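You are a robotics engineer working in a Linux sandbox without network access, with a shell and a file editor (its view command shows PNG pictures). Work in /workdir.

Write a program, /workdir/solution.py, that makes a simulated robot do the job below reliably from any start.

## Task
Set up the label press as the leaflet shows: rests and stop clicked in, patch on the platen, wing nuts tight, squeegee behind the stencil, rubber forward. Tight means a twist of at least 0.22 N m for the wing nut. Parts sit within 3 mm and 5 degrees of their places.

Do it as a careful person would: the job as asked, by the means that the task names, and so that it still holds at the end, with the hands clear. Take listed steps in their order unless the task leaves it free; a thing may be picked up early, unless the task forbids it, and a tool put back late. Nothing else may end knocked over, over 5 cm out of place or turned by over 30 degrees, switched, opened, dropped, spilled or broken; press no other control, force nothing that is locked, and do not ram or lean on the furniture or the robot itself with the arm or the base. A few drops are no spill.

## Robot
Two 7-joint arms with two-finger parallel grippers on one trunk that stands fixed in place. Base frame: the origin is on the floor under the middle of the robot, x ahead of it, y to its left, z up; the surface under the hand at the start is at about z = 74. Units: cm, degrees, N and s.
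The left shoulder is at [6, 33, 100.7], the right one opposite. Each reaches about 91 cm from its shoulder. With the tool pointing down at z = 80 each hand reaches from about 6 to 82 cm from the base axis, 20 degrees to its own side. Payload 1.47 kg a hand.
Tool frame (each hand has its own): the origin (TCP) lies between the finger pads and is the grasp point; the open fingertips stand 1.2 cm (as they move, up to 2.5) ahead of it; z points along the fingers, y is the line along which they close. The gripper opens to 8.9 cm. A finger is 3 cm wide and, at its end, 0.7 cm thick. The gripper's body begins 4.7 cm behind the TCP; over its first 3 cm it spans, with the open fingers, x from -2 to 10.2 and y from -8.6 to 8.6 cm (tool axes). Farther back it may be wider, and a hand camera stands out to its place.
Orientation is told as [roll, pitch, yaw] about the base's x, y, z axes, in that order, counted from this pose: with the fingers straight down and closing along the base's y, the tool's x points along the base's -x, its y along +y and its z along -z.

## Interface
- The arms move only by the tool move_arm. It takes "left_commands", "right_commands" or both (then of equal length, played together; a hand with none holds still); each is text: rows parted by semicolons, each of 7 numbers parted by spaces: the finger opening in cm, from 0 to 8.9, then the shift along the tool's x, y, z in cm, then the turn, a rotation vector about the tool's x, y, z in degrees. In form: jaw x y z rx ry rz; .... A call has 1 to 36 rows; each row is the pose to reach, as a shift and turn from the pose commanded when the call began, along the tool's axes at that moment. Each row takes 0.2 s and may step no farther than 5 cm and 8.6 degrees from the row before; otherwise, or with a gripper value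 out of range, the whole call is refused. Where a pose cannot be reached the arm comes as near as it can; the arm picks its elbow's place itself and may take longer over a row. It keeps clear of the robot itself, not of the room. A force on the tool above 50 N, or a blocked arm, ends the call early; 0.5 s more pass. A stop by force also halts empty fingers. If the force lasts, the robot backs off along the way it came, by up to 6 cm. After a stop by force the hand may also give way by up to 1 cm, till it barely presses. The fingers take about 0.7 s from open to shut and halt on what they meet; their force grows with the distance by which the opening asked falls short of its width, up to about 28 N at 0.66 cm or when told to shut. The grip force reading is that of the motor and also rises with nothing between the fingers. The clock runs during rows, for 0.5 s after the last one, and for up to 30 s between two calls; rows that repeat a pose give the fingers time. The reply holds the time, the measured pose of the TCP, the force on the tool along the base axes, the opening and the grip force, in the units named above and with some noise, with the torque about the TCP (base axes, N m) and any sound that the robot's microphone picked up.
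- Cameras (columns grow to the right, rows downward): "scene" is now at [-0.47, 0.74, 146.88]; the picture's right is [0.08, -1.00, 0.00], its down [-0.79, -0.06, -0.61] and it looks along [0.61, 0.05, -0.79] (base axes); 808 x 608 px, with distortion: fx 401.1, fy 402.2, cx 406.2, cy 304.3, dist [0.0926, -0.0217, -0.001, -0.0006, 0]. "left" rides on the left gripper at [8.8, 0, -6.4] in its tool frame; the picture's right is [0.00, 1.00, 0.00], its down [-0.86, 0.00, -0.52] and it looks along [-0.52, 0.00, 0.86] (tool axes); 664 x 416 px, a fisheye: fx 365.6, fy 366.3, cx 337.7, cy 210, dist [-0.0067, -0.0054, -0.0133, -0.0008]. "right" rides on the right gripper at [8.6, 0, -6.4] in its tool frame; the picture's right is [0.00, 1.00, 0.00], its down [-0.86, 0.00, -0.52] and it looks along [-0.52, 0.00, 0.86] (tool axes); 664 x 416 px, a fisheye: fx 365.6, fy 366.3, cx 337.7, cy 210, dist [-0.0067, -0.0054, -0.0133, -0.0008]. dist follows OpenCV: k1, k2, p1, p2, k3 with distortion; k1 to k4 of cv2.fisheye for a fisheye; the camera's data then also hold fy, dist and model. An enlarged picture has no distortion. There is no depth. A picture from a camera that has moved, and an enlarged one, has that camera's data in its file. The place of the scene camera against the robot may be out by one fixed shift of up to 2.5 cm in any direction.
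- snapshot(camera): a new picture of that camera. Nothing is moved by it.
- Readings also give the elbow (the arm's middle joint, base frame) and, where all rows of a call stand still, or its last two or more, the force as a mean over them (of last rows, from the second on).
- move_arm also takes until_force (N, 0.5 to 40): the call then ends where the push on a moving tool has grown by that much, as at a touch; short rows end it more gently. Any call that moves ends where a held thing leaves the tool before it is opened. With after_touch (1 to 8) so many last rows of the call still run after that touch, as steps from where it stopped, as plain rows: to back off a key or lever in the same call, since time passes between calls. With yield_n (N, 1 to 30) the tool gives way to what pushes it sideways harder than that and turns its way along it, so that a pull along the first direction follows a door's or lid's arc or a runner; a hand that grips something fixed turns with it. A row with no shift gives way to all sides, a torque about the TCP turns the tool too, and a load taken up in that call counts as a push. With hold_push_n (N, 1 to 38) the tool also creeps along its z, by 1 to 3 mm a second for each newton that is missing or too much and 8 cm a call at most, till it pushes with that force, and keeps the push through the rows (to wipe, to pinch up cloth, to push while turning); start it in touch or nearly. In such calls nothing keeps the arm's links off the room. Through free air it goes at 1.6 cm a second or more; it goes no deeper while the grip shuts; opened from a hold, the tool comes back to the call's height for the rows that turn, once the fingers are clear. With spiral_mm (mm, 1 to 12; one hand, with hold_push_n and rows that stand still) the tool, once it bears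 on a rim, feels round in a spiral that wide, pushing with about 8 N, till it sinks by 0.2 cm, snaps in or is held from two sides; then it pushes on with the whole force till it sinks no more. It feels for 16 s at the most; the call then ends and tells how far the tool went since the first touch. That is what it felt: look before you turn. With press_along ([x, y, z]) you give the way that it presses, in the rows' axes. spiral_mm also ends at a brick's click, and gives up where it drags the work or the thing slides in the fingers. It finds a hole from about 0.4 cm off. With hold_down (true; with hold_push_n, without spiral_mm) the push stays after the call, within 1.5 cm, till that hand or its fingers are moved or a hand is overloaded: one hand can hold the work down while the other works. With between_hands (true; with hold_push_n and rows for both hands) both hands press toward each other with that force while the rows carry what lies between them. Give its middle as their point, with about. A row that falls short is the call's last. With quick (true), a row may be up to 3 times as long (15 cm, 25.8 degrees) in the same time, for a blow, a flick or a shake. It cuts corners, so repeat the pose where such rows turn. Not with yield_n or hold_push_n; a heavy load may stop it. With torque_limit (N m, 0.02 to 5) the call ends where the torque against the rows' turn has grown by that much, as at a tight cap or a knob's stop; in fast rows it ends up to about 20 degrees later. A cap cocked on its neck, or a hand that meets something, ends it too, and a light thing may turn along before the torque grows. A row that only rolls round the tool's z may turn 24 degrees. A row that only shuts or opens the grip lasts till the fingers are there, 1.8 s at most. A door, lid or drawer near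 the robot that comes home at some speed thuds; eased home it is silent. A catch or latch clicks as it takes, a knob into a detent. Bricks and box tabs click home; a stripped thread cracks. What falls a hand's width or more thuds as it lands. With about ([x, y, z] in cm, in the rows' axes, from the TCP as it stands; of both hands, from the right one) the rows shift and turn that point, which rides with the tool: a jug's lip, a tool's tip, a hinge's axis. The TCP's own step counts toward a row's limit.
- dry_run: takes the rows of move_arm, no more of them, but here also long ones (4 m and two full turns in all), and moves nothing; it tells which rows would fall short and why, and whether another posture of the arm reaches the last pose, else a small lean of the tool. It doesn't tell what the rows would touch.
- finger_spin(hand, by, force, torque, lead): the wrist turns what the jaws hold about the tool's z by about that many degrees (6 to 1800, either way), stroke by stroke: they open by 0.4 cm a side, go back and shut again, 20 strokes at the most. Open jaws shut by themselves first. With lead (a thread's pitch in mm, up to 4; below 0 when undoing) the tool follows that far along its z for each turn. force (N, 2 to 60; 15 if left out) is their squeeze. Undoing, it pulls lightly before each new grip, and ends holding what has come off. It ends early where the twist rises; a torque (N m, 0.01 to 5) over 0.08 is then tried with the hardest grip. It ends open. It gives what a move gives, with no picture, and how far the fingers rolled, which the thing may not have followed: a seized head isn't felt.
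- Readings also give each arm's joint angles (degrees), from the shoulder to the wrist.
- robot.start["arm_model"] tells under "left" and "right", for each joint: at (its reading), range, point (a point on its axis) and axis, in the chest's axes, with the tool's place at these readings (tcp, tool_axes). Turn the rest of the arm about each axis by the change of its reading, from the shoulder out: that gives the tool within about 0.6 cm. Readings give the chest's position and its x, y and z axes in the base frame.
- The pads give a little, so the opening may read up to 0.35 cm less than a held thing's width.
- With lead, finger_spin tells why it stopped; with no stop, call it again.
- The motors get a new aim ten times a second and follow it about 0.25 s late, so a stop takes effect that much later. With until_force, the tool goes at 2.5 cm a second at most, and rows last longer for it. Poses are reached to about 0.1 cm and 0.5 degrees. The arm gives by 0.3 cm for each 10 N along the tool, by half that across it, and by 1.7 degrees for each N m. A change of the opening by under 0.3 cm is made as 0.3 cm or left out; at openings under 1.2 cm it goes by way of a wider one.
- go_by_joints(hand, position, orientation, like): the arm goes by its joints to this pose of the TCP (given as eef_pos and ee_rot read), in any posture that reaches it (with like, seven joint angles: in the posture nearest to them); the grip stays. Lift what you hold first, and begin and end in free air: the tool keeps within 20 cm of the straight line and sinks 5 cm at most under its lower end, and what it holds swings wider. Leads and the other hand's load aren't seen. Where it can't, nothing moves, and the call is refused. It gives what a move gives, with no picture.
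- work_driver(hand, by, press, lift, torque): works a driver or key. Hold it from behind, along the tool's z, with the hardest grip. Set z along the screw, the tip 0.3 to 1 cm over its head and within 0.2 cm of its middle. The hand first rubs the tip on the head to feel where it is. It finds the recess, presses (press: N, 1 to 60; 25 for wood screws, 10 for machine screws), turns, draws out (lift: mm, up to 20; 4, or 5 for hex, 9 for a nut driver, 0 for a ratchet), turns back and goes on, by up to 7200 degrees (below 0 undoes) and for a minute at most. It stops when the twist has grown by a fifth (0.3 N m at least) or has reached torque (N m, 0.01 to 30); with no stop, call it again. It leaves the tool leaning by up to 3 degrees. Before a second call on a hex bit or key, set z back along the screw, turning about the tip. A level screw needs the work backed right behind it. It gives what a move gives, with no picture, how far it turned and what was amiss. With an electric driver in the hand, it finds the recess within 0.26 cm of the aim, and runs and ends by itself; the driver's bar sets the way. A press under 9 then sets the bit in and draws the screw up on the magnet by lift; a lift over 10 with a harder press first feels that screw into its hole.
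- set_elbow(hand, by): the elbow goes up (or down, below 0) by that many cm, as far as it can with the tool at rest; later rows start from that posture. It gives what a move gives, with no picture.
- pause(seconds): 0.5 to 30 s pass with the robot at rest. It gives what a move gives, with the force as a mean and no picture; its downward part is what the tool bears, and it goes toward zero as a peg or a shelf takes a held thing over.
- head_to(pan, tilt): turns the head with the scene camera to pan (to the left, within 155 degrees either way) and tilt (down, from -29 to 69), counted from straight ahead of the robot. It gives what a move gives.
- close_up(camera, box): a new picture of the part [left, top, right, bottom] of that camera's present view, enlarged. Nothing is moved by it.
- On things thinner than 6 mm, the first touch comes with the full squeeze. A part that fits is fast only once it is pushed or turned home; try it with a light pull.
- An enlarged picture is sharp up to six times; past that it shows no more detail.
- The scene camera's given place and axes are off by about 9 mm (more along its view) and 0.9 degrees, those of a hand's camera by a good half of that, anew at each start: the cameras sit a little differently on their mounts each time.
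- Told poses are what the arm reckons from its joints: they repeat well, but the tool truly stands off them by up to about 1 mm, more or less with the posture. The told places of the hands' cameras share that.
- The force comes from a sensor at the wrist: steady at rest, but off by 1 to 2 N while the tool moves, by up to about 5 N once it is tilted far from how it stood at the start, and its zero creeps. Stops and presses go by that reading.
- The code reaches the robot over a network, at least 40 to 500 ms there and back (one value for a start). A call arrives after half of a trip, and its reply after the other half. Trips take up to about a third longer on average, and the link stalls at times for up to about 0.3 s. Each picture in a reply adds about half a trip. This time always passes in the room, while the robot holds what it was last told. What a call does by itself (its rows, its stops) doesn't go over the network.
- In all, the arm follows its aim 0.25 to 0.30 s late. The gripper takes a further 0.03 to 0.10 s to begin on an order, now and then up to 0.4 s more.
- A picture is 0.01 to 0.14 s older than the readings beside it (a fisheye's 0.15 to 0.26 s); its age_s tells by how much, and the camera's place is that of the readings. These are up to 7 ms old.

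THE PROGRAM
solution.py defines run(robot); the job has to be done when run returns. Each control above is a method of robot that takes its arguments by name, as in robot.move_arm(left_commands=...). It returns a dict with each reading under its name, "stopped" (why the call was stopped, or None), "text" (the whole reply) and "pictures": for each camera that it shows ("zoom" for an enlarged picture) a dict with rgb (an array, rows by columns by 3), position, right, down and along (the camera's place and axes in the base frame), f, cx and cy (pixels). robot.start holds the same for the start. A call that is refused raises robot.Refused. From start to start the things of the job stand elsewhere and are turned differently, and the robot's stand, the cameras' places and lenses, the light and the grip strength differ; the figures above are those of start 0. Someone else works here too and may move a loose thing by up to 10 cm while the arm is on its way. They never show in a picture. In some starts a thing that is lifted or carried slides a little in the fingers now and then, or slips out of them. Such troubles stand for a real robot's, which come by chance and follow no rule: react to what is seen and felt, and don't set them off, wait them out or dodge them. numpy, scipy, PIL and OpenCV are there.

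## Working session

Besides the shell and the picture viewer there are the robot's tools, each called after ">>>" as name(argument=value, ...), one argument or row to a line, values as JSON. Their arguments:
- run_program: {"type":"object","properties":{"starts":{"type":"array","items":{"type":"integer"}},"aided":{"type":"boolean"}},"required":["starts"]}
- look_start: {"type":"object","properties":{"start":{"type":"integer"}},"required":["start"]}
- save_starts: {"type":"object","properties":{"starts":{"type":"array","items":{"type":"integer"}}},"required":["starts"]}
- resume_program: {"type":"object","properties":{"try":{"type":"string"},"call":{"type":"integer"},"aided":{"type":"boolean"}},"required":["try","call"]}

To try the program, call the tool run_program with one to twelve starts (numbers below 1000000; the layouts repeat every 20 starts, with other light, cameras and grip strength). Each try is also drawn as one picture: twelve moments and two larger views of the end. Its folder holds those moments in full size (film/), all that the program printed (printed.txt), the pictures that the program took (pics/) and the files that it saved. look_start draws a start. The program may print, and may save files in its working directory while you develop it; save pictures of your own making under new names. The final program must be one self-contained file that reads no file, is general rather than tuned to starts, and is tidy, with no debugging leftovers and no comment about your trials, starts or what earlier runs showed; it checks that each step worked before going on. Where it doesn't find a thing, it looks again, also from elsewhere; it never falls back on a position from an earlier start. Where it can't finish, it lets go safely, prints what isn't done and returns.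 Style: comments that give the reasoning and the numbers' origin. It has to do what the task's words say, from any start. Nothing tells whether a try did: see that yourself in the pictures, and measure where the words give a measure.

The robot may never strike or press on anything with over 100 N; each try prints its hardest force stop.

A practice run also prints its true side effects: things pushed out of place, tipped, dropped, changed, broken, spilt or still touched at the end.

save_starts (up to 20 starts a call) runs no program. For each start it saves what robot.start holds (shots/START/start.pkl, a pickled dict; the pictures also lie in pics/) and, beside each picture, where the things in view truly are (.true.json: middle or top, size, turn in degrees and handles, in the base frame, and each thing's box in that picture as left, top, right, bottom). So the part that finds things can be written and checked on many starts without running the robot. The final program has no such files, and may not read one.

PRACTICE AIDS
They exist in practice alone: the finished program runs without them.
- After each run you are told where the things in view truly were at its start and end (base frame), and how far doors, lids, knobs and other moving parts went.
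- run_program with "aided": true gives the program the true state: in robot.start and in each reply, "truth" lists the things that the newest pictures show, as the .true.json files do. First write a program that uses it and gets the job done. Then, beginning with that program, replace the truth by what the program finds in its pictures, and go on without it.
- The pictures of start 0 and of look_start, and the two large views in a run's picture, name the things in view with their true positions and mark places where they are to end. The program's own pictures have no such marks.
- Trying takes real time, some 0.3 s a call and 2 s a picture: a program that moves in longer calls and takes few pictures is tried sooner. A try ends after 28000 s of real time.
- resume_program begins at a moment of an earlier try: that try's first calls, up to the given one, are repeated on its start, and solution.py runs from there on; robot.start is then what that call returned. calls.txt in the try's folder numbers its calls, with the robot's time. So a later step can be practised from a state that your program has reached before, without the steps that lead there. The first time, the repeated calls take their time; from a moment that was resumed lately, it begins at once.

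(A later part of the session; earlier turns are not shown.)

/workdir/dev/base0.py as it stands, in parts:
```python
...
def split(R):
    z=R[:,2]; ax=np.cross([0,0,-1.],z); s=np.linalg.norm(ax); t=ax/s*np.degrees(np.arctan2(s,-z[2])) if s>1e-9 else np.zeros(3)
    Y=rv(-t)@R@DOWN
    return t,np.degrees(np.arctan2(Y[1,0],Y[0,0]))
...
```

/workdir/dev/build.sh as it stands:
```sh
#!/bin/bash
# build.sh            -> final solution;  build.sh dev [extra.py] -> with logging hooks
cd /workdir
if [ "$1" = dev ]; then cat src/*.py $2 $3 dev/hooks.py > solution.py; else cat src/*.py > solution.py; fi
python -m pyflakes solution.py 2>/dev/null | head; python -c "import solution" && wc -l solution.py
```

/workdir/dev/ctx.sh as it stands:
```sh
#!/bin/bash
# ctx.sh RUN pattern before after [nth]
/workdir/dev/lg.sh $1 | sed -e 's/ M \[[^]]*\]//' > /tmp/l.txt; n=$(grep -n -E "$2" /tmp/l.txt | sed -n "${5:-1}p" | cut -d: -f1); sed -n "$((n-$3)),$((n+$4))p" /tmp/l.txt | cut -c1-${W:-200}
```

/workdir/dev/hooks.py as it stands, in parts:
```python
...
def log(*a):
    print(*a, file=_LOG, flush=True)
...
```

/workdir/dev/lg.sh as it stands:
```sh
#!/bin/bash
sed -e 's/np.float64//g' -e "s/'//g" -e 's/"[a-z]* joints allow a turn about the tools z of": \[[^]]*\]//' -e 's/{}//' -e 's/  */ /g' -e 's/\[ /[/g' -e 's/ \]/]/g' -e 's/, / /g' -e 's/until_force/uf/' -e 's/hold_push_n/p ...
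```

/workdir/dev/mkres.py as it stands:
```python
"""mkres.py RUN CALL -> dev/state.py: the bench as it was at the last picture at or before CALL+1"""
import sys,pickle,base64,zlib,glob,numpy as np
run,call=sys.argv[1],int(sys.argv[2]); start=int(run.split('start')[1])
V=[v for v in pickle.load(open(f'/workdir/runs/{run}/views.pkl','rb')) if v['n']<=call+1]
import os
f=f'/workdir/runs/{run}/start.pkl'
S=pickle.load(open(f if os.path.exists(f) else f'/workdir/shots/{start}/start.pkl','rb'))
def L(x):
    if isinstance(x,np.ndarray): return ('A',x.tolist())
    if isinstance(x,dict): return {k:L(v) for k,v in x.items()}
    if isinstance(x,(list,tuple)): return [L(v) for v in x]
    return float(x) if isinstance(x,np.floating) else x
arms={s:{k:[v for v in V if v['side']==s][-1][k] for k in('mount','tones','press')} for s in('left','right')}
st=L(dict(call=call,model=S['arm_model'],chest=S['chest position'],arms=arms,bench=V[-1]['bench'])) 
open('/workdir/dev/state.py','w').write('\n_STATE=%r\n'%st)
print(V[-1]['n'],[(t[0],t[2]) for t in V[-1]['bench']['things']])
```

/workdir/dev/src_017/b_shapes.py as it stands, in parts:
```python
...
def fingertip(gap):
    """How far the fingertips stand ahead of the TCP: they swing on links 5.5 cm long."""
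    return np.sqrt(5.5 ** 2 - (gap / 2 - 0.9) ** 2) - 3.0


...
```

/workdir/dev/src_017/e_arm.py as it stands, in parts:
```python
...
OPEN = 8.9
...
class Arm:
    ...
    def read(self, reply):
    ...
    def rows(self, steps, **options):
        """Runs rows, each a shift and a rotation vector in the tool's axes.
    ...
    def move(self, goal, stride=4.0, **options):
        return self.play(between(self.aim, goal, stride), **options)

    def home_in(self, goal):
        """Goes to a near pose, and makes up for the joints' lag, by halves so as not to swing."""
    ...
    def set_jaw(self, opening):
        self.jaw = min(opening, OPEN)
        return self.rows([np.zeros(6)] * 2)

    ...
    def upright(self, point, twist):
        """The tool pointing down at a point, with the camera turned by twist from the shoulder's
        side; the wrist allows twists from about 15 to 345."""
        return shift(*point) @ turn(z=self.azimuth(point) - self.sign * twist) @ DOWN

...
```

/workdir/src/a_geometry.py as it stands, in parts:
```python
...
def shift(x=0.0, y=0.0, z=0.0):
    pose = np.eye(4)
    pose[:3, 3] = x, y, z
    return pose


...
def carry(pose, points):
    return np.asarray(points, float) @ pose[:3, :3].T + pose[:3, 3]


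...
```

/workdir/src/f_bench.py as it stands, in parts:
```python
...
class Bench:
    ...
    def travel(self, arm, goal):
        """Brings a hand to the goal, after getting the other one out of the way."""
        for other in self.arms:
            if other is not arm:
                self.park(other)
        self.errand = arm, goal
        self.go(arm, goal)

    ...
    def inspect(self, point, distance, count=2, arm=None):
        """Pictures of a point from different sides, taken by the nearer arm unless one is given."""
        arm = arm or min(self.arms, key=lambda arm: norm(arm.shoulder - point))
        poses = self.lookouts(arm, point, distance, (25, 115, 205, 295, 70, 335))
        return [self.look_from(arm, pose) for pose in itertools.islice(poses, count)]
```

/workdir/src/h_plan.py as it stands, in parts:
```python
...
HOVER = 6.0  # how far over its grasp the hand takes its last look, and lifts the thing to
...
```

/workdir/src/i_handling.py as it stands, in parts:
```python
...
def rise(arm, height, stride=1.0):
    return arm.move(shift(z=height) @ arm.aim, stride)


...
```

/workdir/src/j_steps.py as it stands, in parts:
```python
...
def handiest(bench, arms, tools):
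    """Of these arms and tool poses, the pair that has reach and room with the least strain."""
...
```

```bash
cd /workdir; for s in 302 304 307 314 315 317; do echo == $s; dev/lg.sh 018_start$s | awk '/^DROP/{printf "\n%s", $0; f=1} f&&/^ finds/{sub(/\) \(.*\]? vs/,") vs"); printf " ->%s", $0; f=0} /^TROUBLE/&&!/forced/{printf "\n   %s", $0}' | cut -c1-190 | uniq; echo; done
```

```text
== 302

DROP rest 1 16 [3.8 -16.57 12.01] -> finds rest [(0.74 -4.5 -25.2 0.9 side) vs truth [-0.09 -0.08 0.08] tilt 90
DROP rest 14 17 [-12.27 -25.36 5.41] -> finds rest [(0.74 -12.9 -25.6 0.9 side) vs truth [0.03 -0.05 0.08] tilt 90
DROP platen 29 29 [-15.09 -0. 6.27] -> finds platen [(0.8 -15.1 0.1 2.9 up) vs truth [-0.07 0.02 0.06] tilt 0
DROP spacer 11 12 [-4.06 -5.47 10.96] -> finds spacer [(0.88 0.6 -21.5 0.4 up) vs truth [-0.01 0. 0.08] tilt 180
DROP spacer 8 16 [-8.11 -10.22 19.3] -> finds spacer [(0.83 -12.6 -15.2 0.4 up) vs truth [-0.02 -0.05 0.08] tilt 0
DROP screen 18 18 [-11.94 0.01 11.41] -> finds screen [(0.77 -14.8 0.6 5.0 up) vs truth [-0.01 0.03 -0.02] tilt 1
DROP nut 1 33 [-8.95 -17.06 13.2] -> finds nut [(0.75 -9.7 -17.7 1.1 up) vs truth [-0.01 -0.03 0.13] tilt 0
DROP nut 26 50 [-11.01 -22.46 6.25] -> finds nut [(0.8 -13.6 -26.7 0.9 side) vs truth [0.02 0.01 0.08] tilt 90
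DROP squeegee 23 32 [-10.72 -4.04 19.03] -> finds squeegee [(0.67 -13.6 -5.0 5.2 up) vs truth [-0.07 0.07 0.02] tilt 0
   TROUBLE no grasp brings the squeegee to its place

== 304

DROP platen 32 32 [-15.07 -0.01 6.21] -> finds platen [(0.77 -15.1 0 2.9 up) vs truth [-0.05 0. -0.02] tilt 0
DROP patch 21 27 [-13.33 -4.91 8.66] -> finds patch [(0.67 -12.4 -7.7 3.6 up) vs truth [0.23 0.06 -0.15] tilt 20
DROP spacer 9 9 [-4.06 -5.52 10.89] -> finds spacer [(0.56 -3.9 -5.6 3.9 up) vs truth [0. 0.01 0.] tilt 0
   TROUBLE the fingers shut to 1.6 cm where the spacer was
   TROUBLE the fingers shut to 1.65 cm where the spacer was
   TROUBLE the fingers shut to 1.6 cm where the spacer was

== 307

DROP nut 16 17 [-13.55 -19.44 5.37] -> finds nut [(0.6 -17.9 -23.5 0.9 side) vs truth [-0.06 -0.18 0.16] tilt 122
   TROUBLE no grasp brings the nut to its place

== 314

DROP platen 28 31 [-14.99 0.01 9.73] -> finds platen [(0.59 -13.3 -0.1 2.9 up) vs truth [-0.01 0.04 -1.09] tilt 18
DROP patch 1 30 [-22.24 -36.34 8.9] -> finds patch [(0.88 -23.6 -37.6 1.8 up) vs truth [-0.01 -0.02 0.07] tilt 0
DROP spacer 9 9 [-3.89 -5.5 10.92] -> finds spacer [(0.83 -7.3 -25.6 1.2 side) vs truth [-0.06 0.06 0.12] tilt 90
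   TROUBLE the screen did not come up [(0.73 -0.03 0 -0.02)]
DROP bar 12 12 [-3.92 0.08 11.07] -> finds bar [(0.81 5.7 -0.1 0.5 up) vs truth [-0.03 -0.1 0.02] tilt 0
DROP nut 20 30 [-5.25 -9.08 13.47] -> finds nut [(0.64 -5.4 -9.6 7.2 up) vs truth [-0.03 -0. 0.07] tilt 0
DROP nut 1 33 [-14.88 -17.17 13.4] -> finds nut [(0.64 -17.4 -18.7 0.9 side) vs truth [-0.2 -0.17 0.12] tilt 122
   TROUBLE no grasp brings the nut to its place

== 315

DROP stop 5 8 [-9.63 -10.96 7.09] -> finds stop [(0.64 -15.2 -21.1 0.8 side) vs truth [0.05 -0.04 0.05] tilt 90
DROP spacer 6 14 [6.65 -10.13 12.52] -> finds spacer [(0.78 8.8 -13.8 0.4 up) vs truth [0.12 -0.14 0.05] tilt 0
DROP screen 15 17 [-11.92 0.06 11.47] -> finds screen [(0.35 -11.4 0.2 2.7 up) vs truth [-0.06 -3.46 -4.43] tilt 19
DROP nut 19 36 [-1.84 -10.35 14.57] -> finds nut [(0.78 -1.7 -11.8 3.0 up) vs truth [0.06 -0.1 0.1] tilt 0
   TROUBLE no grasp brings the squeegee to its place

== 317

DROP rest 33 33 [-7.35 20.45 4.96] -> finds rest [(0.37 -12.1 16.6 0.9 side)] vs truth [-0.32 -0.06 -0.89] tilt 180
   TROUBLE the rest did not click in
DROP spacer 9 10 [-4.1 -5.45 10.93] -> finds spacer [(0.8 -8.3 -7.1 2.2 up) vs truth [0.01 -0.04 -0.02] tilt 0
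DROP spacer 6 13 [-12.53 1. 15.2] -> finds spacer [(0.74 -16.3 -1.2 4.5 up) vs truth [-0.03 0.14 -0.02] tilt 0
DROP screen 10 13 [-11.94 0.06 12.89] -> finds screen [(0.36 -11.4 0.4 2.8 up) vs truth [-0.37 -4.69 -4.55] tilt 19
DROP nut 31 32 [-3.91 -5.43 11.6] -> finds nut [(0.76 6.0 -5.8 0.9 side) vs truth [0.05 -0. 0.01] tilt 90
   TROUBLE the nut did not come up [(0.8 -0.17 0.01 0.13)]
   TROUBLE the left hand has no clear way to [28. 42. 100.]
```

```bash
cd /workdir; python - <<'E'
import glob,re
for f in sorted(glob.glob('runs/01[678]_*/log.txt')):
    L=open(f).read().split('\n'); out=[]
    for i,l in enumerate(L):
        if re.match(r'CHECK (rest|stop)',l):
            seq=[]; 
            for m in L[i+1:i+22]:
                if m.startswith(('PICK',' finds','TROUBLE','STEP')): break
                g=re.search(r"move [lr] 4 jaw \['0.0000'\]  \[(.*?)\] .* F \[(.*?)\]",m)
                if g: p=list(map(float,g[1].split())); F=list(map(float,g[2].split(','))); seq.append((p,F,'snap' in m))
            pre=any('snap' in m for m in L[i-14:i])
            if seq:
                p,F,s=seq[-1]; out.append('%s n%d F%.0f lat%.0f d%.2f%s'%(l.split()[1][0],len(seq),F[2],(F[0]**2+F[1]**2)**.5,((p[0]-seq[0][0][0])**2+(p[1]-seq[0][0][1])**2)**.5,'' if s else ' NOSNAP'))
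            elif pre: out.append('pre')
    print(f[5:17],' | '.join(out))
E
grep -n heard runs/018_start311/log.txt | sed -e 's/.*\(#[0-9]*\).*heard/\1/' | cut -c1-120
```

```text
016_start200 
016_start201 r n2 F16 lat6 d0.02
016_start202 
016_start203 
016_start205 
016_start207 
016_start209 r n2 F13 lat6 d0.04
016_start210 
016_start212 
016_start213 
016_start214 r n2 F15 lat6 d0.04
016_start217 r n4 F27 lat13 d0.01
017_start200 r n3 F15 lat7 d0.05 | r n2 F12 lat5 d0.01 | s n8 F43 lat15 d0.48 NOSNAP
017_start201 r n2 F15 lat6 d0.01 | r n3 F20 lat9 d0.04 | s n7 F40 lat13 d0.44 NOSNAP
017_start203 r n4 F26 lat12 d0.01 | r n4 F31 lat13 d0.01 | s n7 F44 lat15 d0.46 NOSNAP
017_start205 r n3 F20 lat9 d0.03 | r n3 F24 lat11 d0.01 | s n2 F12 lat3 d0.03
017_start207 r n2 F13 lat6 d0.06 | r n3 F26 lat11 d0.01 | s n3 F20 lat6 d0.15
017_start210 r n2 F17 lat6 d0.03 | r n2 F14 lat6 d0.01 | s n2 F12 lat5 d0.07
017_start212 r n3 F24 lat10 d0.06 | r n3 F29 lat12 d0.04 | s n3 F26 lat11 d0.02
017_start213 r n3 F19 lat8 d0.02 | r n3 F24 lat9 d0.04 | s n3 F21 lat7 d0.10
017_start214 r n2 F14 lat5 d0.05 | r n3 F27 lat12 d0.10 | s n3 F21 lat8 d0.08
017_start217 r n4 F28 lat14 d0.03 | r n2 F15 lat6 d0.04 | s n3 F20 lat8 d0.04
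018_start300 r n3 F16 lat8 d0.03 | r n3 F20 lat11 d0.05 | s n8 F43 lat15 d0.47 NOSNAP
018_start302 r n3 F18 lat7 d0.05 | r n3 F25 lat10 d0.05 | s n7 F47 lat14 d0.47 NOSNAP
018_start304 r n3 F21 lat10 d0.04 | r n3 F26 lat10 d0.02 | s n6 F41 lat11 d0.43 NOSNAP
018_start307 r n3 F21 lat11 d0.03 | r n4 F34 lat16 d0.06 | s n6 F42 lat13 d0.49 NOSNAP
018_start310 
018_start311 r n4 F28 lat14 d0.07 | r n3 F24 lat9 d0.06 | s n7 F1 lat0 d0.63 NOSNAP
018_start314 r n2 F15 lat5 d0.04 | r n3 F27 lat12 d0.04 | s n6 F43 lat13 d0.44 NOSNAP
018_start315 r n4 F29 lat16 d0.03 | r n2 F16 lat8 d0.06 | s n7 F44 lat15 d0.39 NOSNAP
018_start317 r n2 F13 lat5 d0.01 | r n9 F2 lat1 d2.04 NOSNAP | r n2 F13 lat5 d0.04 | s n7 F45 lat14 d0.48 NOSNAP
018_start319 r n3 F22 lat9 d0.01 | r n3 F27 lat12 d0.07 | s n3 F24 lat10 d0.06
#132': 'snap'}
#176': 'snap'}
```

```bash
cd /workdir; W=230 dev/ctx.sh 018_start317 "REFUSED" 14 1; echo; W=230 dev/ctx.sh 018_start317 "TROUBLE the nut did not come" 13 22 | grep -v finds
```

```text
 #410 709s r 2 jaw [8.900] [-16.43 -36.84 9.64] [0.2 -0.1 104.7] F [0.1 0.1 0] gap 8.88 {stops so far: 1}
 #411 710s r 1 jaw [8.900] [-16.44 -36.84 9.65] [0.1 -0.1 104.9] F [0 0 -0.2] gap 8.88 {stops so far: 1}
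 #413 picture r
 confirm patch [-0.04 -0.03 0. 0. 0. 0.85] vs truth [0.05 -0.06 0.06] tilt 0 score 0.78
 #414 713s r 2 jaw [6.600] [-16.44 -36.84 9.65] [0.2 -0.1 104.9] F [0 0 -0.1] gap 6.6 {stops so far: 1}
 #415 714s r 4 jaw [6.600] [-16.52 -36.86 6.62] [0.3 -0.2 105.3] F [-0.1 0.3 0.1] gap 6.6 {stops so far: 1}
 #416 715s r 1 jaw [6.600] [-16.44 -36.92 6.76] [0.3 -0.2 105.9] F [0.1 0.3 -0.1] gap 6.6 {stops so far: 1}
 #417 717s r 10 jaw [6.600] {uf: 4} [-16.41 -36.91 3.72] [0.3 -0.2 105.9] F [0 0.1 0] gap 6.6 {stops so far: 1}
 #418 719s r 2 jaw [4.400] [-16.41 -36.91 3.75] [0.3 -0.2 105.9] F [-0.1 0.1 0] gap 5.2 {stops so far: 1}
 #420 picture r
 #421 722s r 6 jaw [4.400] [-16.48 -36.93 5.24] [0.3 -0.2 105.9] F [-0.1 -0.2 0.1] gap 5.2 {stops so far: 1}
 #422 724s r 5 jaw [4.400] [-16.44 -36.93 9.77] [0.3 -0.2 105.9] F [0 -0.1 -0.3] gap 5.2 {stops so far: 1}
 inhand (0.86 -0.15 -0.03 0.13)
 #423 725s r 20 jaw [4.400] [-15.05 -33.86 10.39] [0.2 -0.1 122.3] F [-0.1 0.1 -0.2] gap 4.44 STOP row 4 the held thing left the tool; the commanded pose is now the measured one {stops so far: 1}
 #424 REFUSED move_arm row 1 steps farther than a row can; nothing moved
 #425 726s r 2 jaw [8.900] [-15.08 -33.86 10.34] [0.2 -0.2 122.2] F [-0.2 0 0] gap 8.88 {stops so far: 1}

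 #822 1417s go_b l 1 jaw [] [-25.65 19.47 8.51] [0 0.1 48.0] F [1.0 0.2 0.4] gap 8.88 {stops so far: 1}
 #823 1418s l 1 jaw [8.900] [-25.53 19.56 8.48] [0 0.1 47.4] F [1.0 0.6 0.7] gap 8.88 {stops so far: 1}
 #825 picture l
 confirm nut [0.01 -0.02 0.03 -0.75 -0.26 -0.] vs truth [-0.03 -0. 0.01] tilt 90 score 0.88
 #826 1420s l 2 jaw [5.600] [-25.53 19.55 8.48] [0 0.1 47.4] F [0.9 0.4 0.7] gap 5.59 {stops so far: 1}
 #827 1422s l 4 jaw [5.600] [-25.6 19.49 5.45] [0 0.1 48.4] F [1.1 0 0.3] gap 5.59 {stops so far: 1}
 #828 1424s l 10 jaw [5.600] {uf: 4} [-25.56 19.54 2.44] [0 0.1 48.4] F [1.0 0.4 0.2] gap 5.59 {stops so far: 1}
 #829 1426s l 6 jaw [5.600] {uf: 3} [-25.55 19.49 2.2] [0 0.1 48.4] F [1.1 0 1.2] gap 5.59 STOP row 4 touch{stops so far: 1}
 #830 1427s l 2 jaw [5.600] [-25.56 19.54 2.45] [0 0.1 48.4] F [0.9 0.4 0.3] gap 5.59 {stops so far: 1}
 #831 1428s l 2 jaw [3.360] [-25.55 19.54 2.45] [0 0.1 48.4] F [0.9 0.3 0.4] gap 4.07 {stops so far: 1}
 #833 picture l
 #834 1431s l 6 jaw [3.360] [-25.62 19.43 3.98] [0 0.1 48.4] F [1.0 0.4 0.1] gap 4.07 {stops so far: 1}
 #835 1433s l 5 jaw [3.360] [-25.6 19.55 8.5] [-0.1 0.1 48.4] F [1.0 0.1 0.4] gap 3.36 STOP row 5 the held thing left the tool; the commanded pose is now the measured one {stops so far: 1}
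TROUBLE the nut did not come up [(0.8 -0.17 0.01 0.13)]
 #836 1435s r 2 jaw [8.900] [-36.61 -41.97 26.05] [-0.1 0 -47.4] F [0.2 0 -0.4] gap 8.88 {stops so far: 1}
 #837 1437s l 10 jaw [3.360] [-36.7 42.05 25.97] [-0.2 -0.1 47.1] F [0.7 -0.4 0] gap 3.36 {stops so far: 1}
 #838 1439s go_b l 1 jaw [] [-36.66 42.09 25.99] [-0.3 -0.2 47.2] F [0.8 -0.1 0.5] gap 3.36 {stops so far: 1}
 #839 1439s l 1 jaw [3.360] [-36.66 42.09 25.98] [0.1 0.1 47.1] F [0.8 0.4 0.3] gap 3.36 {stops so far: 1}
 #840 1443s r 13 jaw [8.900] [-11.95 -21.28 14.75] [-0.3 8.2 -11.9] F [0.1 0.1 -0.3] gap 8.88 {stops so far: 1}
 #841 1445s r 1 jaw [8.900] [-11.96 -21.17 14.65] [-0.3 8.2 -11.9] F [0.3 0.2 -0.2] gap 8.88 {stops so far: 1}
 #843 picture r
 #844 1450s r 15 jaw [8.900] [-10.15 -19.99 14.68] [0 8.0 -101.7] F [0.1 0 -0.3] gap 8.88 {stops so far: 1}
 #845 1450s r 1 jaw [8.900] [-10.14 -19.99 14.67] [0 8.0 -101.6] F [0.2 0 -0.4] gap 8.88 {stops so far: 1}
 #847 picture r
 #848 1455s r 15 jaw [8.900] [-9. -21.81 14.66] [0 7.9 168.3] F [0.4 -0.2 -0.3] gap 8.88 {stops so far: 1}
 #849 1456s r 1 jaw [8.900] [-9. -21.81 14.67] [0 7.9 168.5] F [0.1 0 -0.3] gap 8.88 {stops so far: 1}
 #851 picture r
PICK nut right cost 0 width 4.16 [-10.52 -21.34 0.93]
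 #852 1491s r 20 jaw [8.900] [-10.28 -22.02 10.37] [2.0 -2.3 -71.5] F [-0.2 -0.2 -0.3] gap 8.88 {stops so far: 1}
 #853 1494s r 13 jaw [8.900] [-11.23 -21.61 8.4] [-0.2 0.1 10.2] F [-0.3 0.1 -0.1] gap 8.88 {stops so far: 1}
 #854 1495s r 1 jaw [8.900] [-11.24 -21.59 8.39] [-0.2 0.1 10.3] F [-0.3 0.2 -0.1] gap 8.88 {stops so far: 1}
 #856 picture r
 confirm nut [0. -0.01 0.03 0.54 -0. -0.] vs truth [-0.03 0.02 0.01] tilt 90 score 0.84
 #857 1497s r 2 jaw [5.600] [-11.24 -21.59 8.39] [-0.2 0.1 10.3] F [-0.3 0.2 -0.2] gap 5.59 {stops so far: 1}
 #858 1499s r 4 jaw [5.600] [-11.25 -21.53 5.42] [-0.2 0.2 9.8] F [-0.1 0 -0.1] gap 5.59 {stops so far: 1}
```

```bash
cd /workdir; W=200 dev/ctx.sh 018_start317 "TROUBLE the left hand has no clear" 12 0 | sed 's/{stops.*//'; echo; W=200 dev/ctx.sh 018_start304 "TROUBLE the fingers shut" 11 0; grep -A3 -E "PICK spacer" runs/018_start304/log.txt | grep PICK; python dev/mkres.py 018_start311 214; grep -n -E "^ *21[2-6]" runs/018_start311/calls.txt | cut -c1-150
```

```text
 inhand (0.56 -0.24 0.02 0.11)
 #987 1731s l 20 jaw [3.360] [-27.42 2.59 17.69] [-22.8 49.5 111.7] F [0.5 0.2 0.1] gap 4.16 
 #988 1732s l 3 jaw [3.360] [-30.47 0.48 19.95] [1.2 63.0 135.9] F [0.5 0.3 -0.1] gap 4.16 
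 #989 1733s go_b l 1 jaw [] [-30.49 0.51 19.96] [1.1 63.0 135.8] F [0.3 0.3 -0.1] gap 4.16 
 #990 1735s l 4 jaw [3.360] [-30.32 0.31 6.9] [0.1 62.9 134.9] F [0.5 0.7 0] gap 4.16 
 #992 picture l
 watch nut fits [0.83 0.83 0.82 0.64 0.6] first (-0.04 -0.03 -0.05) APPLIED [-0.27 0.03 -0.06 -0.21 21.03 -0.31] vs truth [0.14 -0. -0.08] tilt 59
 #993 1739s l 4 jaw [3.360] [-30.76 0.7 4.27] [-0.5 84.0 134.6] F [0.2 0.5 -0.2] gap 4.16 
 #994 1743s l 15 jaw [3.360] {uf: 4} [-30.78 0.71 2.59] [-0.5 84.0 134.7] F [0.7 0.3 2.3] gap 4.16 {left hand out of reach approached as far as the arm can: "row 15 (row 15: the arm would meet the rob
 lower left 0.03
 #995 1744s l 2 jaw [4.760] [-30.78 0.71 2.59] [-0.5 84.0 134.7] F [0.3 0.1 0.2] gap 4.76 
 #996 1746s l 6 jaw [4.760] [-30.78 0.7 8.54] [-0.4 84.0 134.8] F [0.3 0.6 0] gap 4.76 
TROUBLE the left hand has no clear way to [28. 42. 100.]

 #449 850s l 1 jaw [8.900] [-31.49 42.08 26.1] [0.3 0.3 47.1] F [-0.5 -0.1 0.5] gap 8.88
 #450 854s r 13 jaw [8.900] [-28.95 -9. 9.32] [0 -0.1 -124.1] F [0.1 0.5 0.3] gap 8.88
 #451 856s go_b r 1 jaw [] [-28.94 -9. 9.35] [0.1 0 -124.0] F [-0.2 0.4 0.4] gap 8.88
 #452 857s r 1 jaw [8.900] [-28.93 -9.01 9.36] [0 0.1 -124.1] F [-0.1 0.6 0.5] gap 8.88
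 #454 picture r
 confirm spacer [0.19 0.04 0. 0. 0. 0.] vs truth [0.21 0.29 0.83] tilt 0 score 0.77
 #455 860s r 2 jaw [3.800] [-28.93 -9.02 9.35] [0 0.1 -124.1] F [0.1 0.7 0.4] gap 3.8
 #456 862s r 4 jaw [3.800] [-28.8 -9. 6.39] [0 0 -124.1] F [0 1.1 0.2] gap 3.8
 #457 862s r 1 jaw [3.800] [-28.7 -9.01 6.42] [0 0.1 -124.1] F [-0.2 0.7 0.4] gap 3.8
 #458 865s r 10 jaw [3.800] {uf: 4} [-28.71 -8.94 3.41] [0 0.1 -124.1] F [-0.1 0.7 0.4] gap 3.8
 #459 867s r 2 jaw [1.600] [-28.71 -8.94 3.42] [0 0.1 -124.1] F [0.1 0.6 0.4] gap 1.6
TROUBLE the fingers shut to 1.6 cm where the spacer was
PICK spacer right cost 1.5 width 2.4 [ 4.57 -5.19  0.43]
PICK spacer right cost 0 width 2.4 [-28.91  -9.     1.23]
PICK spacer right cost 0 width 2.4 [-28.92  -8.99   1.23]
PICK spacer right cost 0 width 2.4 [-28.93  -9.01   1.23]
PICK spacer right cost 0 width 2.4 [-28.94  -8.99   1.23]
214 [('bar', False), ('patch', False), ('patch rest', False), ('screen', False), ('platen', False), ('squeegee', False), ('spacer', False), ('nut', False), ('spacer', False), ('nut', False), ('holder', False), ('rest', True), ('rest', True), ('stop', False)]
212:212 352.3 s move_arm
213:213 353.3 s pause
214:214 353.4 s close_up
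215:215 354.6 s move_arm
216:216 355.4 s move_arm
```

```bash
cd /workdir; cat > dev/x6.py <<'E'

# ===== experiment: press the stop =====
def run(robot):
    bench=Bench(robot); arm=bench.arms[0]; peg=[t for t in bench.things if t.name=='stop'][0]; peg.placed=True
    top = carry(peg.pose, (0, 0, peg.shape.corners[:, 2].max() + fingertip(0)))
    arm, tool = handiest(bench, [arm], [arm.upright(top, twist) for twist in range(30, 331, 30)])
    bench.travel(arm, shift(z=3) @ tool)
    arm.set_jaw(0)
    arm.home_in(shift(z=1) @ tool)
    unloaded = arm.force.copy()
    arm.move(shift(z=-0.5) @ tool, 0.15, until_force=4)
    for push in (8,14,20,26,32,38):
        arm.rows([np.zeros(6)]*10, hold_push_n=push, yield_n=1)
        if 'snap' in arm.sounds: break
    rise(arm,HOVER); arm.set_jaw(OPEN)
    for v in bench.inspect(peg.middle, 16, 2, arm): log([e for e in v.truth if 'stop' in e['name']])
E
dev/build.sh dev dev/x6.py dev/state.py
```

```text
1928 solution.py
```

>>> resume_program(
  try="018_start311",
  call=214,
  aided=true,
)

```text
start 311: the program ran to its end; ended at 390 s after 21 calls; force stops 0; side effects: none; picture: runs/019_start311/film.png
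truly, at the start (base frame, cm): white platen middle [40.6, 26.8, 75.1], turned 98.0 degrees; black patch middle [36.8, -39.2, 75.8], turned -115.0 degrees; orange spacer middle [66.7, -19.0, 74.4], turned -156.0 degrees; orange spacer middle [65.7, -12.7, 74.4], turned 88.0 degrees; violet label screen middle [56.5, 32.6, 74.9], turned -88.0 degrees; clamp bar middle [31.9, 25.1, 74.5], turned -88.0 degrees; label squeegee middle [38.7, -25.7, 74.8], turned 105.0 degrees; red screen rest middle [58.7, -20.4, 76.6], turned -89.0 degrees; red screen rest middle [58.7, -25.4, 76.6], turned -89.0 degrees; yellow side stop middle [58.8, -30.4, 77.4], turned -89.0 degrees; wing nut middle [53.6, -23.8, 75.1], turned -76.0 degrees; wing nut middle [47.4, -22.8, 74.9], turned 76.0 degrees; blue hinge plate middle [59.1, 0.0, 79.3], turned to 70.0 degrees (shut 0.0, open 70.0); press leaflet middle [79.8, 6.8, 87.3], turned -93.0 degrees; patch rest middle [36.8, -39.2, 74.8], turned -115.0 degrees; stop holder middle [58.7, -25.4, 75.0], turned -89.0 degrees
truly, at the end (base frame, cm): white platen middle [40.6, 26.8, 75.1], turned 98.0 degrees; black patch middle [36.8, -39.2, 75.8], turned -115.0 degrees; orange spacer middle [66.7, -19.0, 74.4], turned -156.0 degrees; orange spacer middle [65.7, -12.7, 74.4], turned 88.0 degrees; violet label screen middle [56.5, 32.6, 74.9], turned -88.0 degrees; clamp bar middle [31.9, 25.1, 74.5], turned -88.0 degrees; label squeegee middle [38.7, -25.7, 74.8], turned 105.0 degrees; red screen rest middle [38.8, 7.0, 76.4], turned -29.0 degrees; red screen rest middle [38.8, -7.0, 76.4], turned -71.0 degrees; yellow side stop middle [50.0, -11.0, 77.2], turned -55.0 degrees; wing nut middle [53.6, -23.8, 75.1], turned -76.0 degrees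; wing nut middle [47.4, -22.8, 74.9], turned 76.0 degrees; blue hinge plate middle [57.5, 0.0, 77.5], turned to -0.0 degrees (shut 0.0, open 70.0); stop holder middle [58.7, -25.4, 75.0], turned -89.0 degrees; patch rest middle [36.8, -39.2, 74.8], turned -115.0 degrees; press leaflet middle [79.8, 6.8, 87.3], turned -93.0 degrees
truly, parts that move: blue hinge plate turns from 0 (shut) to 70 (open) degrees: 70 at the start, -0 to 70 on the way, -0 at the end
```

```bash
cd /workdir; dev/lg.sh 019_start311 | cut -c1-330 | head -22
```

```text
 #215 355s r 2 jaw [8.800] [-9.5 -11. 11.31] [0.1 0.1 -153.5] F [0.3 -0.3 -0.3] M [0.04 0.05 0] gap 8.84
 #216 355s r 1 jaw [8.800] [-9.53 -11.01 11.29] [0.1 0 -153.5] F [0.3 -0.2 -0.1] M [0.03 0.04 0.01] gap 8.84
 #217 357s r 2 jaw [0] [-9.53 -11.01 11.29] [0.1 0 -153.5] F [0.4 -0.1 -0.1] M [0.01 0.06 0] gap 0
 #218 358s r 2 jaw [0] [-9.54 -11.07 9.36] [0.1 0 -153.5] F [0.1 -0.4 -0.1] M [0.07 0.03 0.01] gap 0
 #219 361s r 11 jaw [0] {uf: 4} [-9.48 -11.04 8.32] [0.1 0 -153.5] F [0.4 -0.2 0.2] M [0.04 0.06 0] gap 0 STOP row 10 touch
 #220 363s r 10 jaw [0] {push: 8 yield_n: 1} [-9.49 -11.03 8.31] [0.1 0.4 -153.5] F [0 -0.4 5.9] M [0.01 0.03 0] gap 0
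 #221 366s r 10 jaw [0] {push: 14 yield_n: 1} [-9.46 -11.01 8.29] [0.1 0 -153.5] F [0.3 -0.7 13.5] M [0.02 0.11 0] gap 0
 #222 368s r 10 jaw [0] {push: 20 yield_n: 1} [-9.43 -11.02 8.28] [0.1 0 -153.4] F [-0.5 -0.7 21.1] M [0.01 0.15 0.01] gap 0
 #223 371s r 10 jaw [0] {push: 26 yield_n: 1} [-9.49 -11.06 8.2] [-0.1 -0.1 -153.4] F [-1.1 -1.1 27.5] M [0.05 0.09 0.01] gap 0 {heard: snap}
 #224 373s r 7 jaw [0] [-10.1 -11.35 12.47] [-0.2 -1.5 -153.5] F [0.3 -0.2 -0.3] M [0.03 0.06 0] gap 0
 #225 374s r 2 jaw [8.900] [-10.1 -11.35 12.45] [-0.2 -1.5 -153.5] F [0.2 -0.3 -0.3] M [0.05 0.04 0] gap 8.87
 #226 379s r 20 jaw [8.900] [-10.14 -11.15 10.82] [2.9 -5.3 -31.1] F [0.2 -0.1 -0.2] M [0.02 0.04 0.01] gap 8.87
 #227 381s r 5 jaw [8.900] [-10.22 -11.09 10.54] [0 -8.1 1.7] F [0.6 -0.5 0.3] M [0.08 0.09 0.01] gap 8.87
 #228 382s go_b r 1 jaw [] [-10.21 -11.14 10.56] [0.2 -8.1 1.6] F [0.1 -0.3 -0.1] M [0.04 0.03 0.01] gap 8.87
 #229 383s r 1 jaw [8.900] [-10.24 -11.01 10.55] [-0.4 -8.1 1.7] F [0.2 -0.4 -0.1] M [0.06 0.04 0.01] gap 8.87
 #231 picture r
 #232 388s r 16 jaw [8.900] [-9.57 -12.32 10.42] [-0.2 7.6 -88.3] F [0.1 0 -0.2] M [0.02 0.01 0.01] gap 8.87
 #233 389s r 1 jaw [8.900] [-9.57 -12.31 10.41] [-0.2 7.6 -88.1] F [0.2 -0.2 -0.1] M [0.03 0.04 0.01] gap 8.87
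 #235 picture r
[{name: yellow side stop centre: [50.0 -11.0 77.2] size: [1.6 1.6 5.2] yaw: -55.0 tilt: 0 foot_top_z: [74.6 79.8]} {name: stop holder centre: [58.7 -25.4 75.0] size: [15.0 4.0 2.0] yaw: -89.0 tilt: 0 foot_top_z: [74.0 76.0]}]
[{name: yellow side stop centre: [50.0 -11.0 77.2] size: [1.6 1.6 5.2] yaw: -55.0 tilt: 0 foot_top_z: [74.6 79.8]} {name: stop holder centre: [58.7 -25.4 75.0] size: [15.0 4.0 2.0] yaw: -89.0 tilt: 0 foot_top_z: [74.0 76.0]}]
```

```bash
cd /workdir; wc -l src/*; ls dev; cat dev/build.sh
```

```text
  148 src/a_geometry.py
   89 src/b_shapes.py
  160 src/c_vision.py
  215 src/d_finding.py
  172 src/e_arm.py
  122 src/f_bench.py
  196 src/g_survey.py
  195 src/h_plan.py
  235 src/i_handling.py
  229 src/j_steps.py
   58 src/k_run.py
 1819 total
ba.py
ba2.py
base0.py
build.sh
core1.py
ctx.sh
dims.py
e1.py
e2.py
e3.py
e4.py
ed.py
h.py
hooks.py
lab.py
lg.sh
maps.py
met.py
mkres.py
mont.py
prep.py
src_017
state.py
t1.py
t10.py
t2.py
t3.py
t4.py
t5.py
t6.py
t7.py
t8.py
t9.py
vw.py
x1.py
x2.py
x3.py
x4.py
x5.py
x6.py
#!/bin/bash
# build.sh            -> final solution;  build.sh dev [extra.py] -> with logging hooks
cd /workdir
if [ "$1" = dev ]; then cat src/*.py $2 $3 dev/hooks.py > solution.py; else cat src/*.py > solution.py; fi
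python -m pyflakes solution.py 2>/dev/null | head; python -c "import solution" && wc -l solution.py
```

```bash
cd /workdir; cat src/a_geometry.py src/b_shapes.py
```

```text
import collections
import contextlib
import functools
import itertools

import cv2
import numpy as np
from numpy.linalg import inv, norm
from scipy.spatial import ConvexHull
from scipy.spatial.transform import Rotation

# ---------------------------------------------------------------------------------------------
# Poses (4 x 4 matrices; cm and degrees) and shapes made of convex solids
# ---------------------------------------------------------------------------------------------


def shift(x=0.0, y=0.0, z=0.0):
    pose = np.eye(4)
    pose[:3, 3] = x, y, z
    return pose


def turn(x=0.0, y=0.0, z=0.0):
    """The pose of a rotation vector."""
    pose = np.eye(4)
    pose[:3, :3] = cv2.Rodrigues(np.radians([x, y, z]))[0]
    return pose


def turn_of(pose):
    return Rotation.from_matrix(pose[:3, :3]).as_rotvec(degrees=True)


def carry(pose, points):
    return np.asarray(points, float) @ pose[:3, :3].T + pose[:3, 3]


def nudge(six):
    """The pose of a shift (first three numbers) and a rotation vector (last three)."""
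    return shift(*six[:3]) @ turn(*six[3:6])


def six_of(pose):
    return np.r_[pose[:3, 3], turn_of(pose)]


def wrap(angle, period=360):
    return (angle + period / 2) % period - period / 2


def unit(vectors):
    return vectors / (norm(vectors, axis=-1, keepdims=True) + 1e-12)


def box(xs, ys, zs):
    """The corners of a box; a single number stands for the span from minus it to plus it."""
    spans = [span if np.ndim(span) else (-span, span) for span in (xs, ys, zs)]
    return np.array(list(itertools.product(*spans)), float)


def circle(radius, z, x=0.0, y=0.0, count=28):
    angles = np.arange(count) * 2 * np.pi / count
    return np.c_[x + radius * np.cos(angles), y + radius * np.sin(angles), np.full(count, z)]


def rod(radius, low, high, x=0.0, y=0.0):
    return np.vstack([circle(radius, low, x, y), circle(radius, high, x, y)])


def slab(outline, ys):
    """An outline in x and z, given a thickness along y."""
    return np.array([(x, y, z) for x, z in outline for y in ys], float)


class Shape:
    """Convex solids, plus marks: closed outlines (holes, paint) on faces that look up.

    It keeps each solid's face planes, for sight lines and clearances, and points sampled
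    along all edges with their direction and the normals of the two faces that meet there.
    """

    def __init__(self, solids, marks=(), step=0.25):
        self.solids, self.planes, rows = list(solids), [], []
        for index, solid in enumerate(self.solids):
            hull = ConvexHull(solid)
            self.planes.append(np.unique(hull.equations.round(4), axis=0))
            for face, neighbours in enumerate(hull.neighbors):
                for other in neighbours[neighbours > face]:
                    one, two = hull.equations[[face, other], :3]
                    if one @ two < 0.9999:
                        ends = solid[np.intersect1d(hull.simplices[face], hull.simplices[other])]
                        rows += self._samples(*ends, one, two, one @ two < 0.8, index, step)
        for mark in marks:
            for ends in zip(mark, np.roll(mark, 1, axis=0)):
                rows += self._samples(*ends, (0, 0, 1), (0, 0, 1), True, -1, step)
        table = np.array(rows)
        self.points, self.along = table[:, 0:3], table[:, 3:6]
        self.normals = table[:, 6:9], table[:, 9:12]
        self.sharp, self.owner = table[:, 12] > 0, table[:, 13].astype(int)
        self.corners = np.vstack(self.solids)
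        self.probes = np.vstack([self.corners, self.points])
        self.middle = (self.corners.min(0) + self.corners.max(0)) / 2
        self.radius = norm(self.corners - self.middle, axis=1).max()

    @staticmethod
    def _samples(start, end, one, two, sharp, owner, step):
        count = max(1, round(norm(end - start) / step))
        return [(*start + (end - start) * (k + 0.5) / count, *unit(end - start), *one, *two,
                 sharp, owner) for k in range(count)]

    def hides(self, eye, points, swell):
        """Which sight lines from the eye to the points pass through a solid, grown by swell."""
        hidden = np.zeros(len(points), bool)
        for planes in self.planes:
            height = planes[:, :3] @ eye + planes[:, 3] - swell
            rate = (points - eye) @ planes[:, :3].T + 1e-9
            enter = np.where(rate < 0, -height / rate, 0).max(1)
            leave = np.where(rate > 0, -height / rate, 1).min(1)
            hidden |= np.maximum(enter, 0) < np.minimum(leave, 1)
        return hidden

    def distance(self, points, cap=3.0):
        """A lower bound on how far the nearest of the points lies outside the shape, up to cap."""
        points = points[norm(points - self.middle, axis=1) < self.radius + cap]
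        for solid, planes in zip(self.solids, self.planes if len(points) else []):
            near = points[((points > solid.min(0) - cap) & (points < solid.max(0) + cap)).all(1)]
            if len(near):
                cap = min(cap, (near @ planes[:, :3].T + planes[:, 3]).max(1).min())
        return cap


def room_between(shape, pose, other, other_pose, cap):
    """The distance between two shapes, up to cap, from each one's edges to the other's faces."""
    relative = inv(other_pose) @ pose
    if norm(carry(relative, shape.middle) - other.middle) > shape.radius + other.radius + cap:
        return cap
    cap = other.distance(carry(relative, shape.probes), cap)
    return shape.distance(carry(inv(relative), other.probes), cap)


def about_middle(shape, pose, six):
    """The pose after a shift and a turn about the shape's middle, in the axes it is given in."""
    middle = shift(*carry(pose, shape.middle))
    return middle @ nudge(six) @ inv(middle) @ pose


def lowest(shape, pose):
    return carry(pose, shape.corners)[:, 2].min()


# ---------------------------------------------------------------------------------------------
# What things look like. All sizes were measured with the hand cameras, to about 0.3 mm.
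# The press's frame lies on the table under the hinge, with x away from the robot.
# ---------------------------------------------------------------------------------------------

BOARD_TOP = 1.8
HINGE_HEIGHT = 3.3
PLATE_TOP = 3.5
STUD_TOP = 8.5
STUDS = [(-4.0, -5.5), (-4.0, 5.5)]
PINS = [(-15.1, -6.2), (-15.1, 6.2)]
RED_SOCKETS = [(-20.8, 7.0), (-20.8, -7.0)]
YELLOW_SOCKET = (-9.6, -11.0)

PRESS = Shape(
    [box((-23.6, 2.4), 13, (0, BOARD_TOP)), box((-5.5, -2.5), 10, (BOARD_TOP, 3.0)),
     box(1.2, (8.8, 10), (BOARD_TOP, 4.3)), box(1.2, (-10, -8.8), (BOARD_TOP, 4.3))]
    + [rod(0.39, BOARD_TOP, 3.1, *pin) for pin in PINS],
    [circle(radius, BOARD_TOP, *socket) for socket in RED_SOCKETS + [YELLOW_SOCKET]
     for radius in (1.05, 0.44)], step=0.5)
PLATE = Shape([box((-5.6, 0), 8.5, (3.1, PLATE_TOP))]
              + [rod(0.38, PLATE_TOP, STUD_TOP, *stud) for stud in STUDS], step=0.3)


def hinged(angle):
    """The hinge plate's pose in the press's frame when it is raised by this angle."""
    return shift(z=HINGE_HEIGHT) @ turn(y=angle) @ shift(z=-HINGE_HEIGHT)


# The leaflet's frame lies under the middle of its lower edge; it leans back, along x.
LEAFLET = Shape([slab([(0, 0), (0.3, 0), (19.3, 26.3), (19.1, 26.5)], (-21, 21))], step=1.0)

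# The loose parts stand on their z = 0 and have their long side along y, as on the press.
WING = np.array([(0.75, 1.2), (0.85, 0.28), (1.52, 0.42), (2.08, 1.22), (2.03, 2.05),
                 (1.8, 2.3), (1.3, 2.3)])
SHAPES = {
    "rest": Shape([rod(0.9, 1.2, 3.7), rod(0.39, 0, 1.2)], step=0.12),
    "stop": Shape([np.vstack([rod(0.8, 1.2, 4.9), circle(0.55, 5.2)]), rod(0.39, 0, 1.2)],
                  step=0.15),
    "platen": Shape([box(2.8, 7.5, (0, 1.8)), box(2.8, (4.45, 4.93), (1.8, 2.15)),
                     box(2.8, (-4.93, -4.45), (1.8, 2.15))],
                    [circle(0.46, 1.8, 0, y) for y in (-6.2, 6.2)], step=0.3),
    "patch": Shape([box(2.6, 4.25, (0, 0.5))]),
    "spacer": Shape([rod(1.2, 0, 0.8)], [circle(0.45, 0.8)], step=0.1),
    "screen": Shape([box((-7.2, 6.2), 7.8, (0, 0.15)), box((6.2, 9.4), 10, (0, 1.8)),
                     box((-9.4, -7.2), 10, (0, 1.8)), box((-7.2, 6.2), (7.8, 10), (0, 1.8)),
                     box((-7.2, 6.2), (-10, -7.8), (0, 1.8))],
                    [circle(0.5, 1.8, 7.95, y) for y in (-5.5, 5.5)], step=0.5),
    "bar": Shape([box(1.2, 8, (0, 1.0))], [circle(0.48, 1.0, 0, y) for y in (-5.5, 5.5)], step=0.3),
    "nut": Shape([rod(0.9, 0, 1.2)]
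                 + [carry(turn(z=angle), slab(WING, (-0.22, 0.22))) for angle in (90, -90)],
                 [circle(0.43, 1.2)], step=0.12),
    "squeegee": Shape([box((-2.1, -0.9), 4.9, (0.55, 1.1)), box((-0.9, 2.1), 5, (0, 1.6))]),
    "holder": Shape([box(2, 7.5, (0, 2.0))], step=0.4),
    "patch rest": Shape([box(3.5, 3, (0, 0.4)), box(1.6, 2.6, (0.4, 1.6))], step=0.4),
}


def fingertip(gap):
    """How far the fingertips stand ahead of the TCP: they swing on links 5.5 cm long."""
    return np.sqrt(5.5 ** 2 - (gap / 2 - 0.9) ** 2) - 3.0


def finger_solids(gap):
    """The two pads (rubber on steel), each with the thicker rib on its back."""
    tip, inner = fingertip(gap), gap / 2

    def outline(half):
        corner = ((half, 4.2), (half, 0.3), (half - 0.1, 0.1), (half - 0.3, 0))
        return [(x * side, tip - z) for x, z in corner for side in (-1, 1)]

    return [solid for side in (-1, 1) for solid in (
        np.vstack([slab(outline(1.42), side * np.array([inner + 0.06])),
                   slab(outline(1.62), side * np.array([inner + 0.12, inner + 0.71]))]),
        box(0.9, (side * inner, side * (inner + 1.4)), (tip - 4.2, tip - 1.0)))]


def hand_solids(gap):
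    """Fingers, their links, the gripper's body, the camera, and the wrist behind them."""
    tip, inner = fingertip(gap), gap / 2
    links = [np.vstack([box(1.5, (side * inner, side * (inner + 2.0)), (tip - 5.3, tip - 3.9)),
                        box(0.8, (side * 3, side * min(inner + 5.2, 8.8)), (-9, tip - 7.0))])
             for side in (-1, 1)]
    body = np.vstack([box(2.3, 5, (-6, -4.7)), box(3.8, 4.6, (-16, -15))])
    camera = np.vstack([box((7.4, 11), 1.5, (-10.5, -6.4)), box((3, 4), 1, (-14, -12))])
    return finger_solids(gap) + links + [body, camera, box((-5.8, -3), 2, (-12.2, -8.4)),
                                         carry(shift(z=-27), rod(4.6, 0, 11))[::4]]
```

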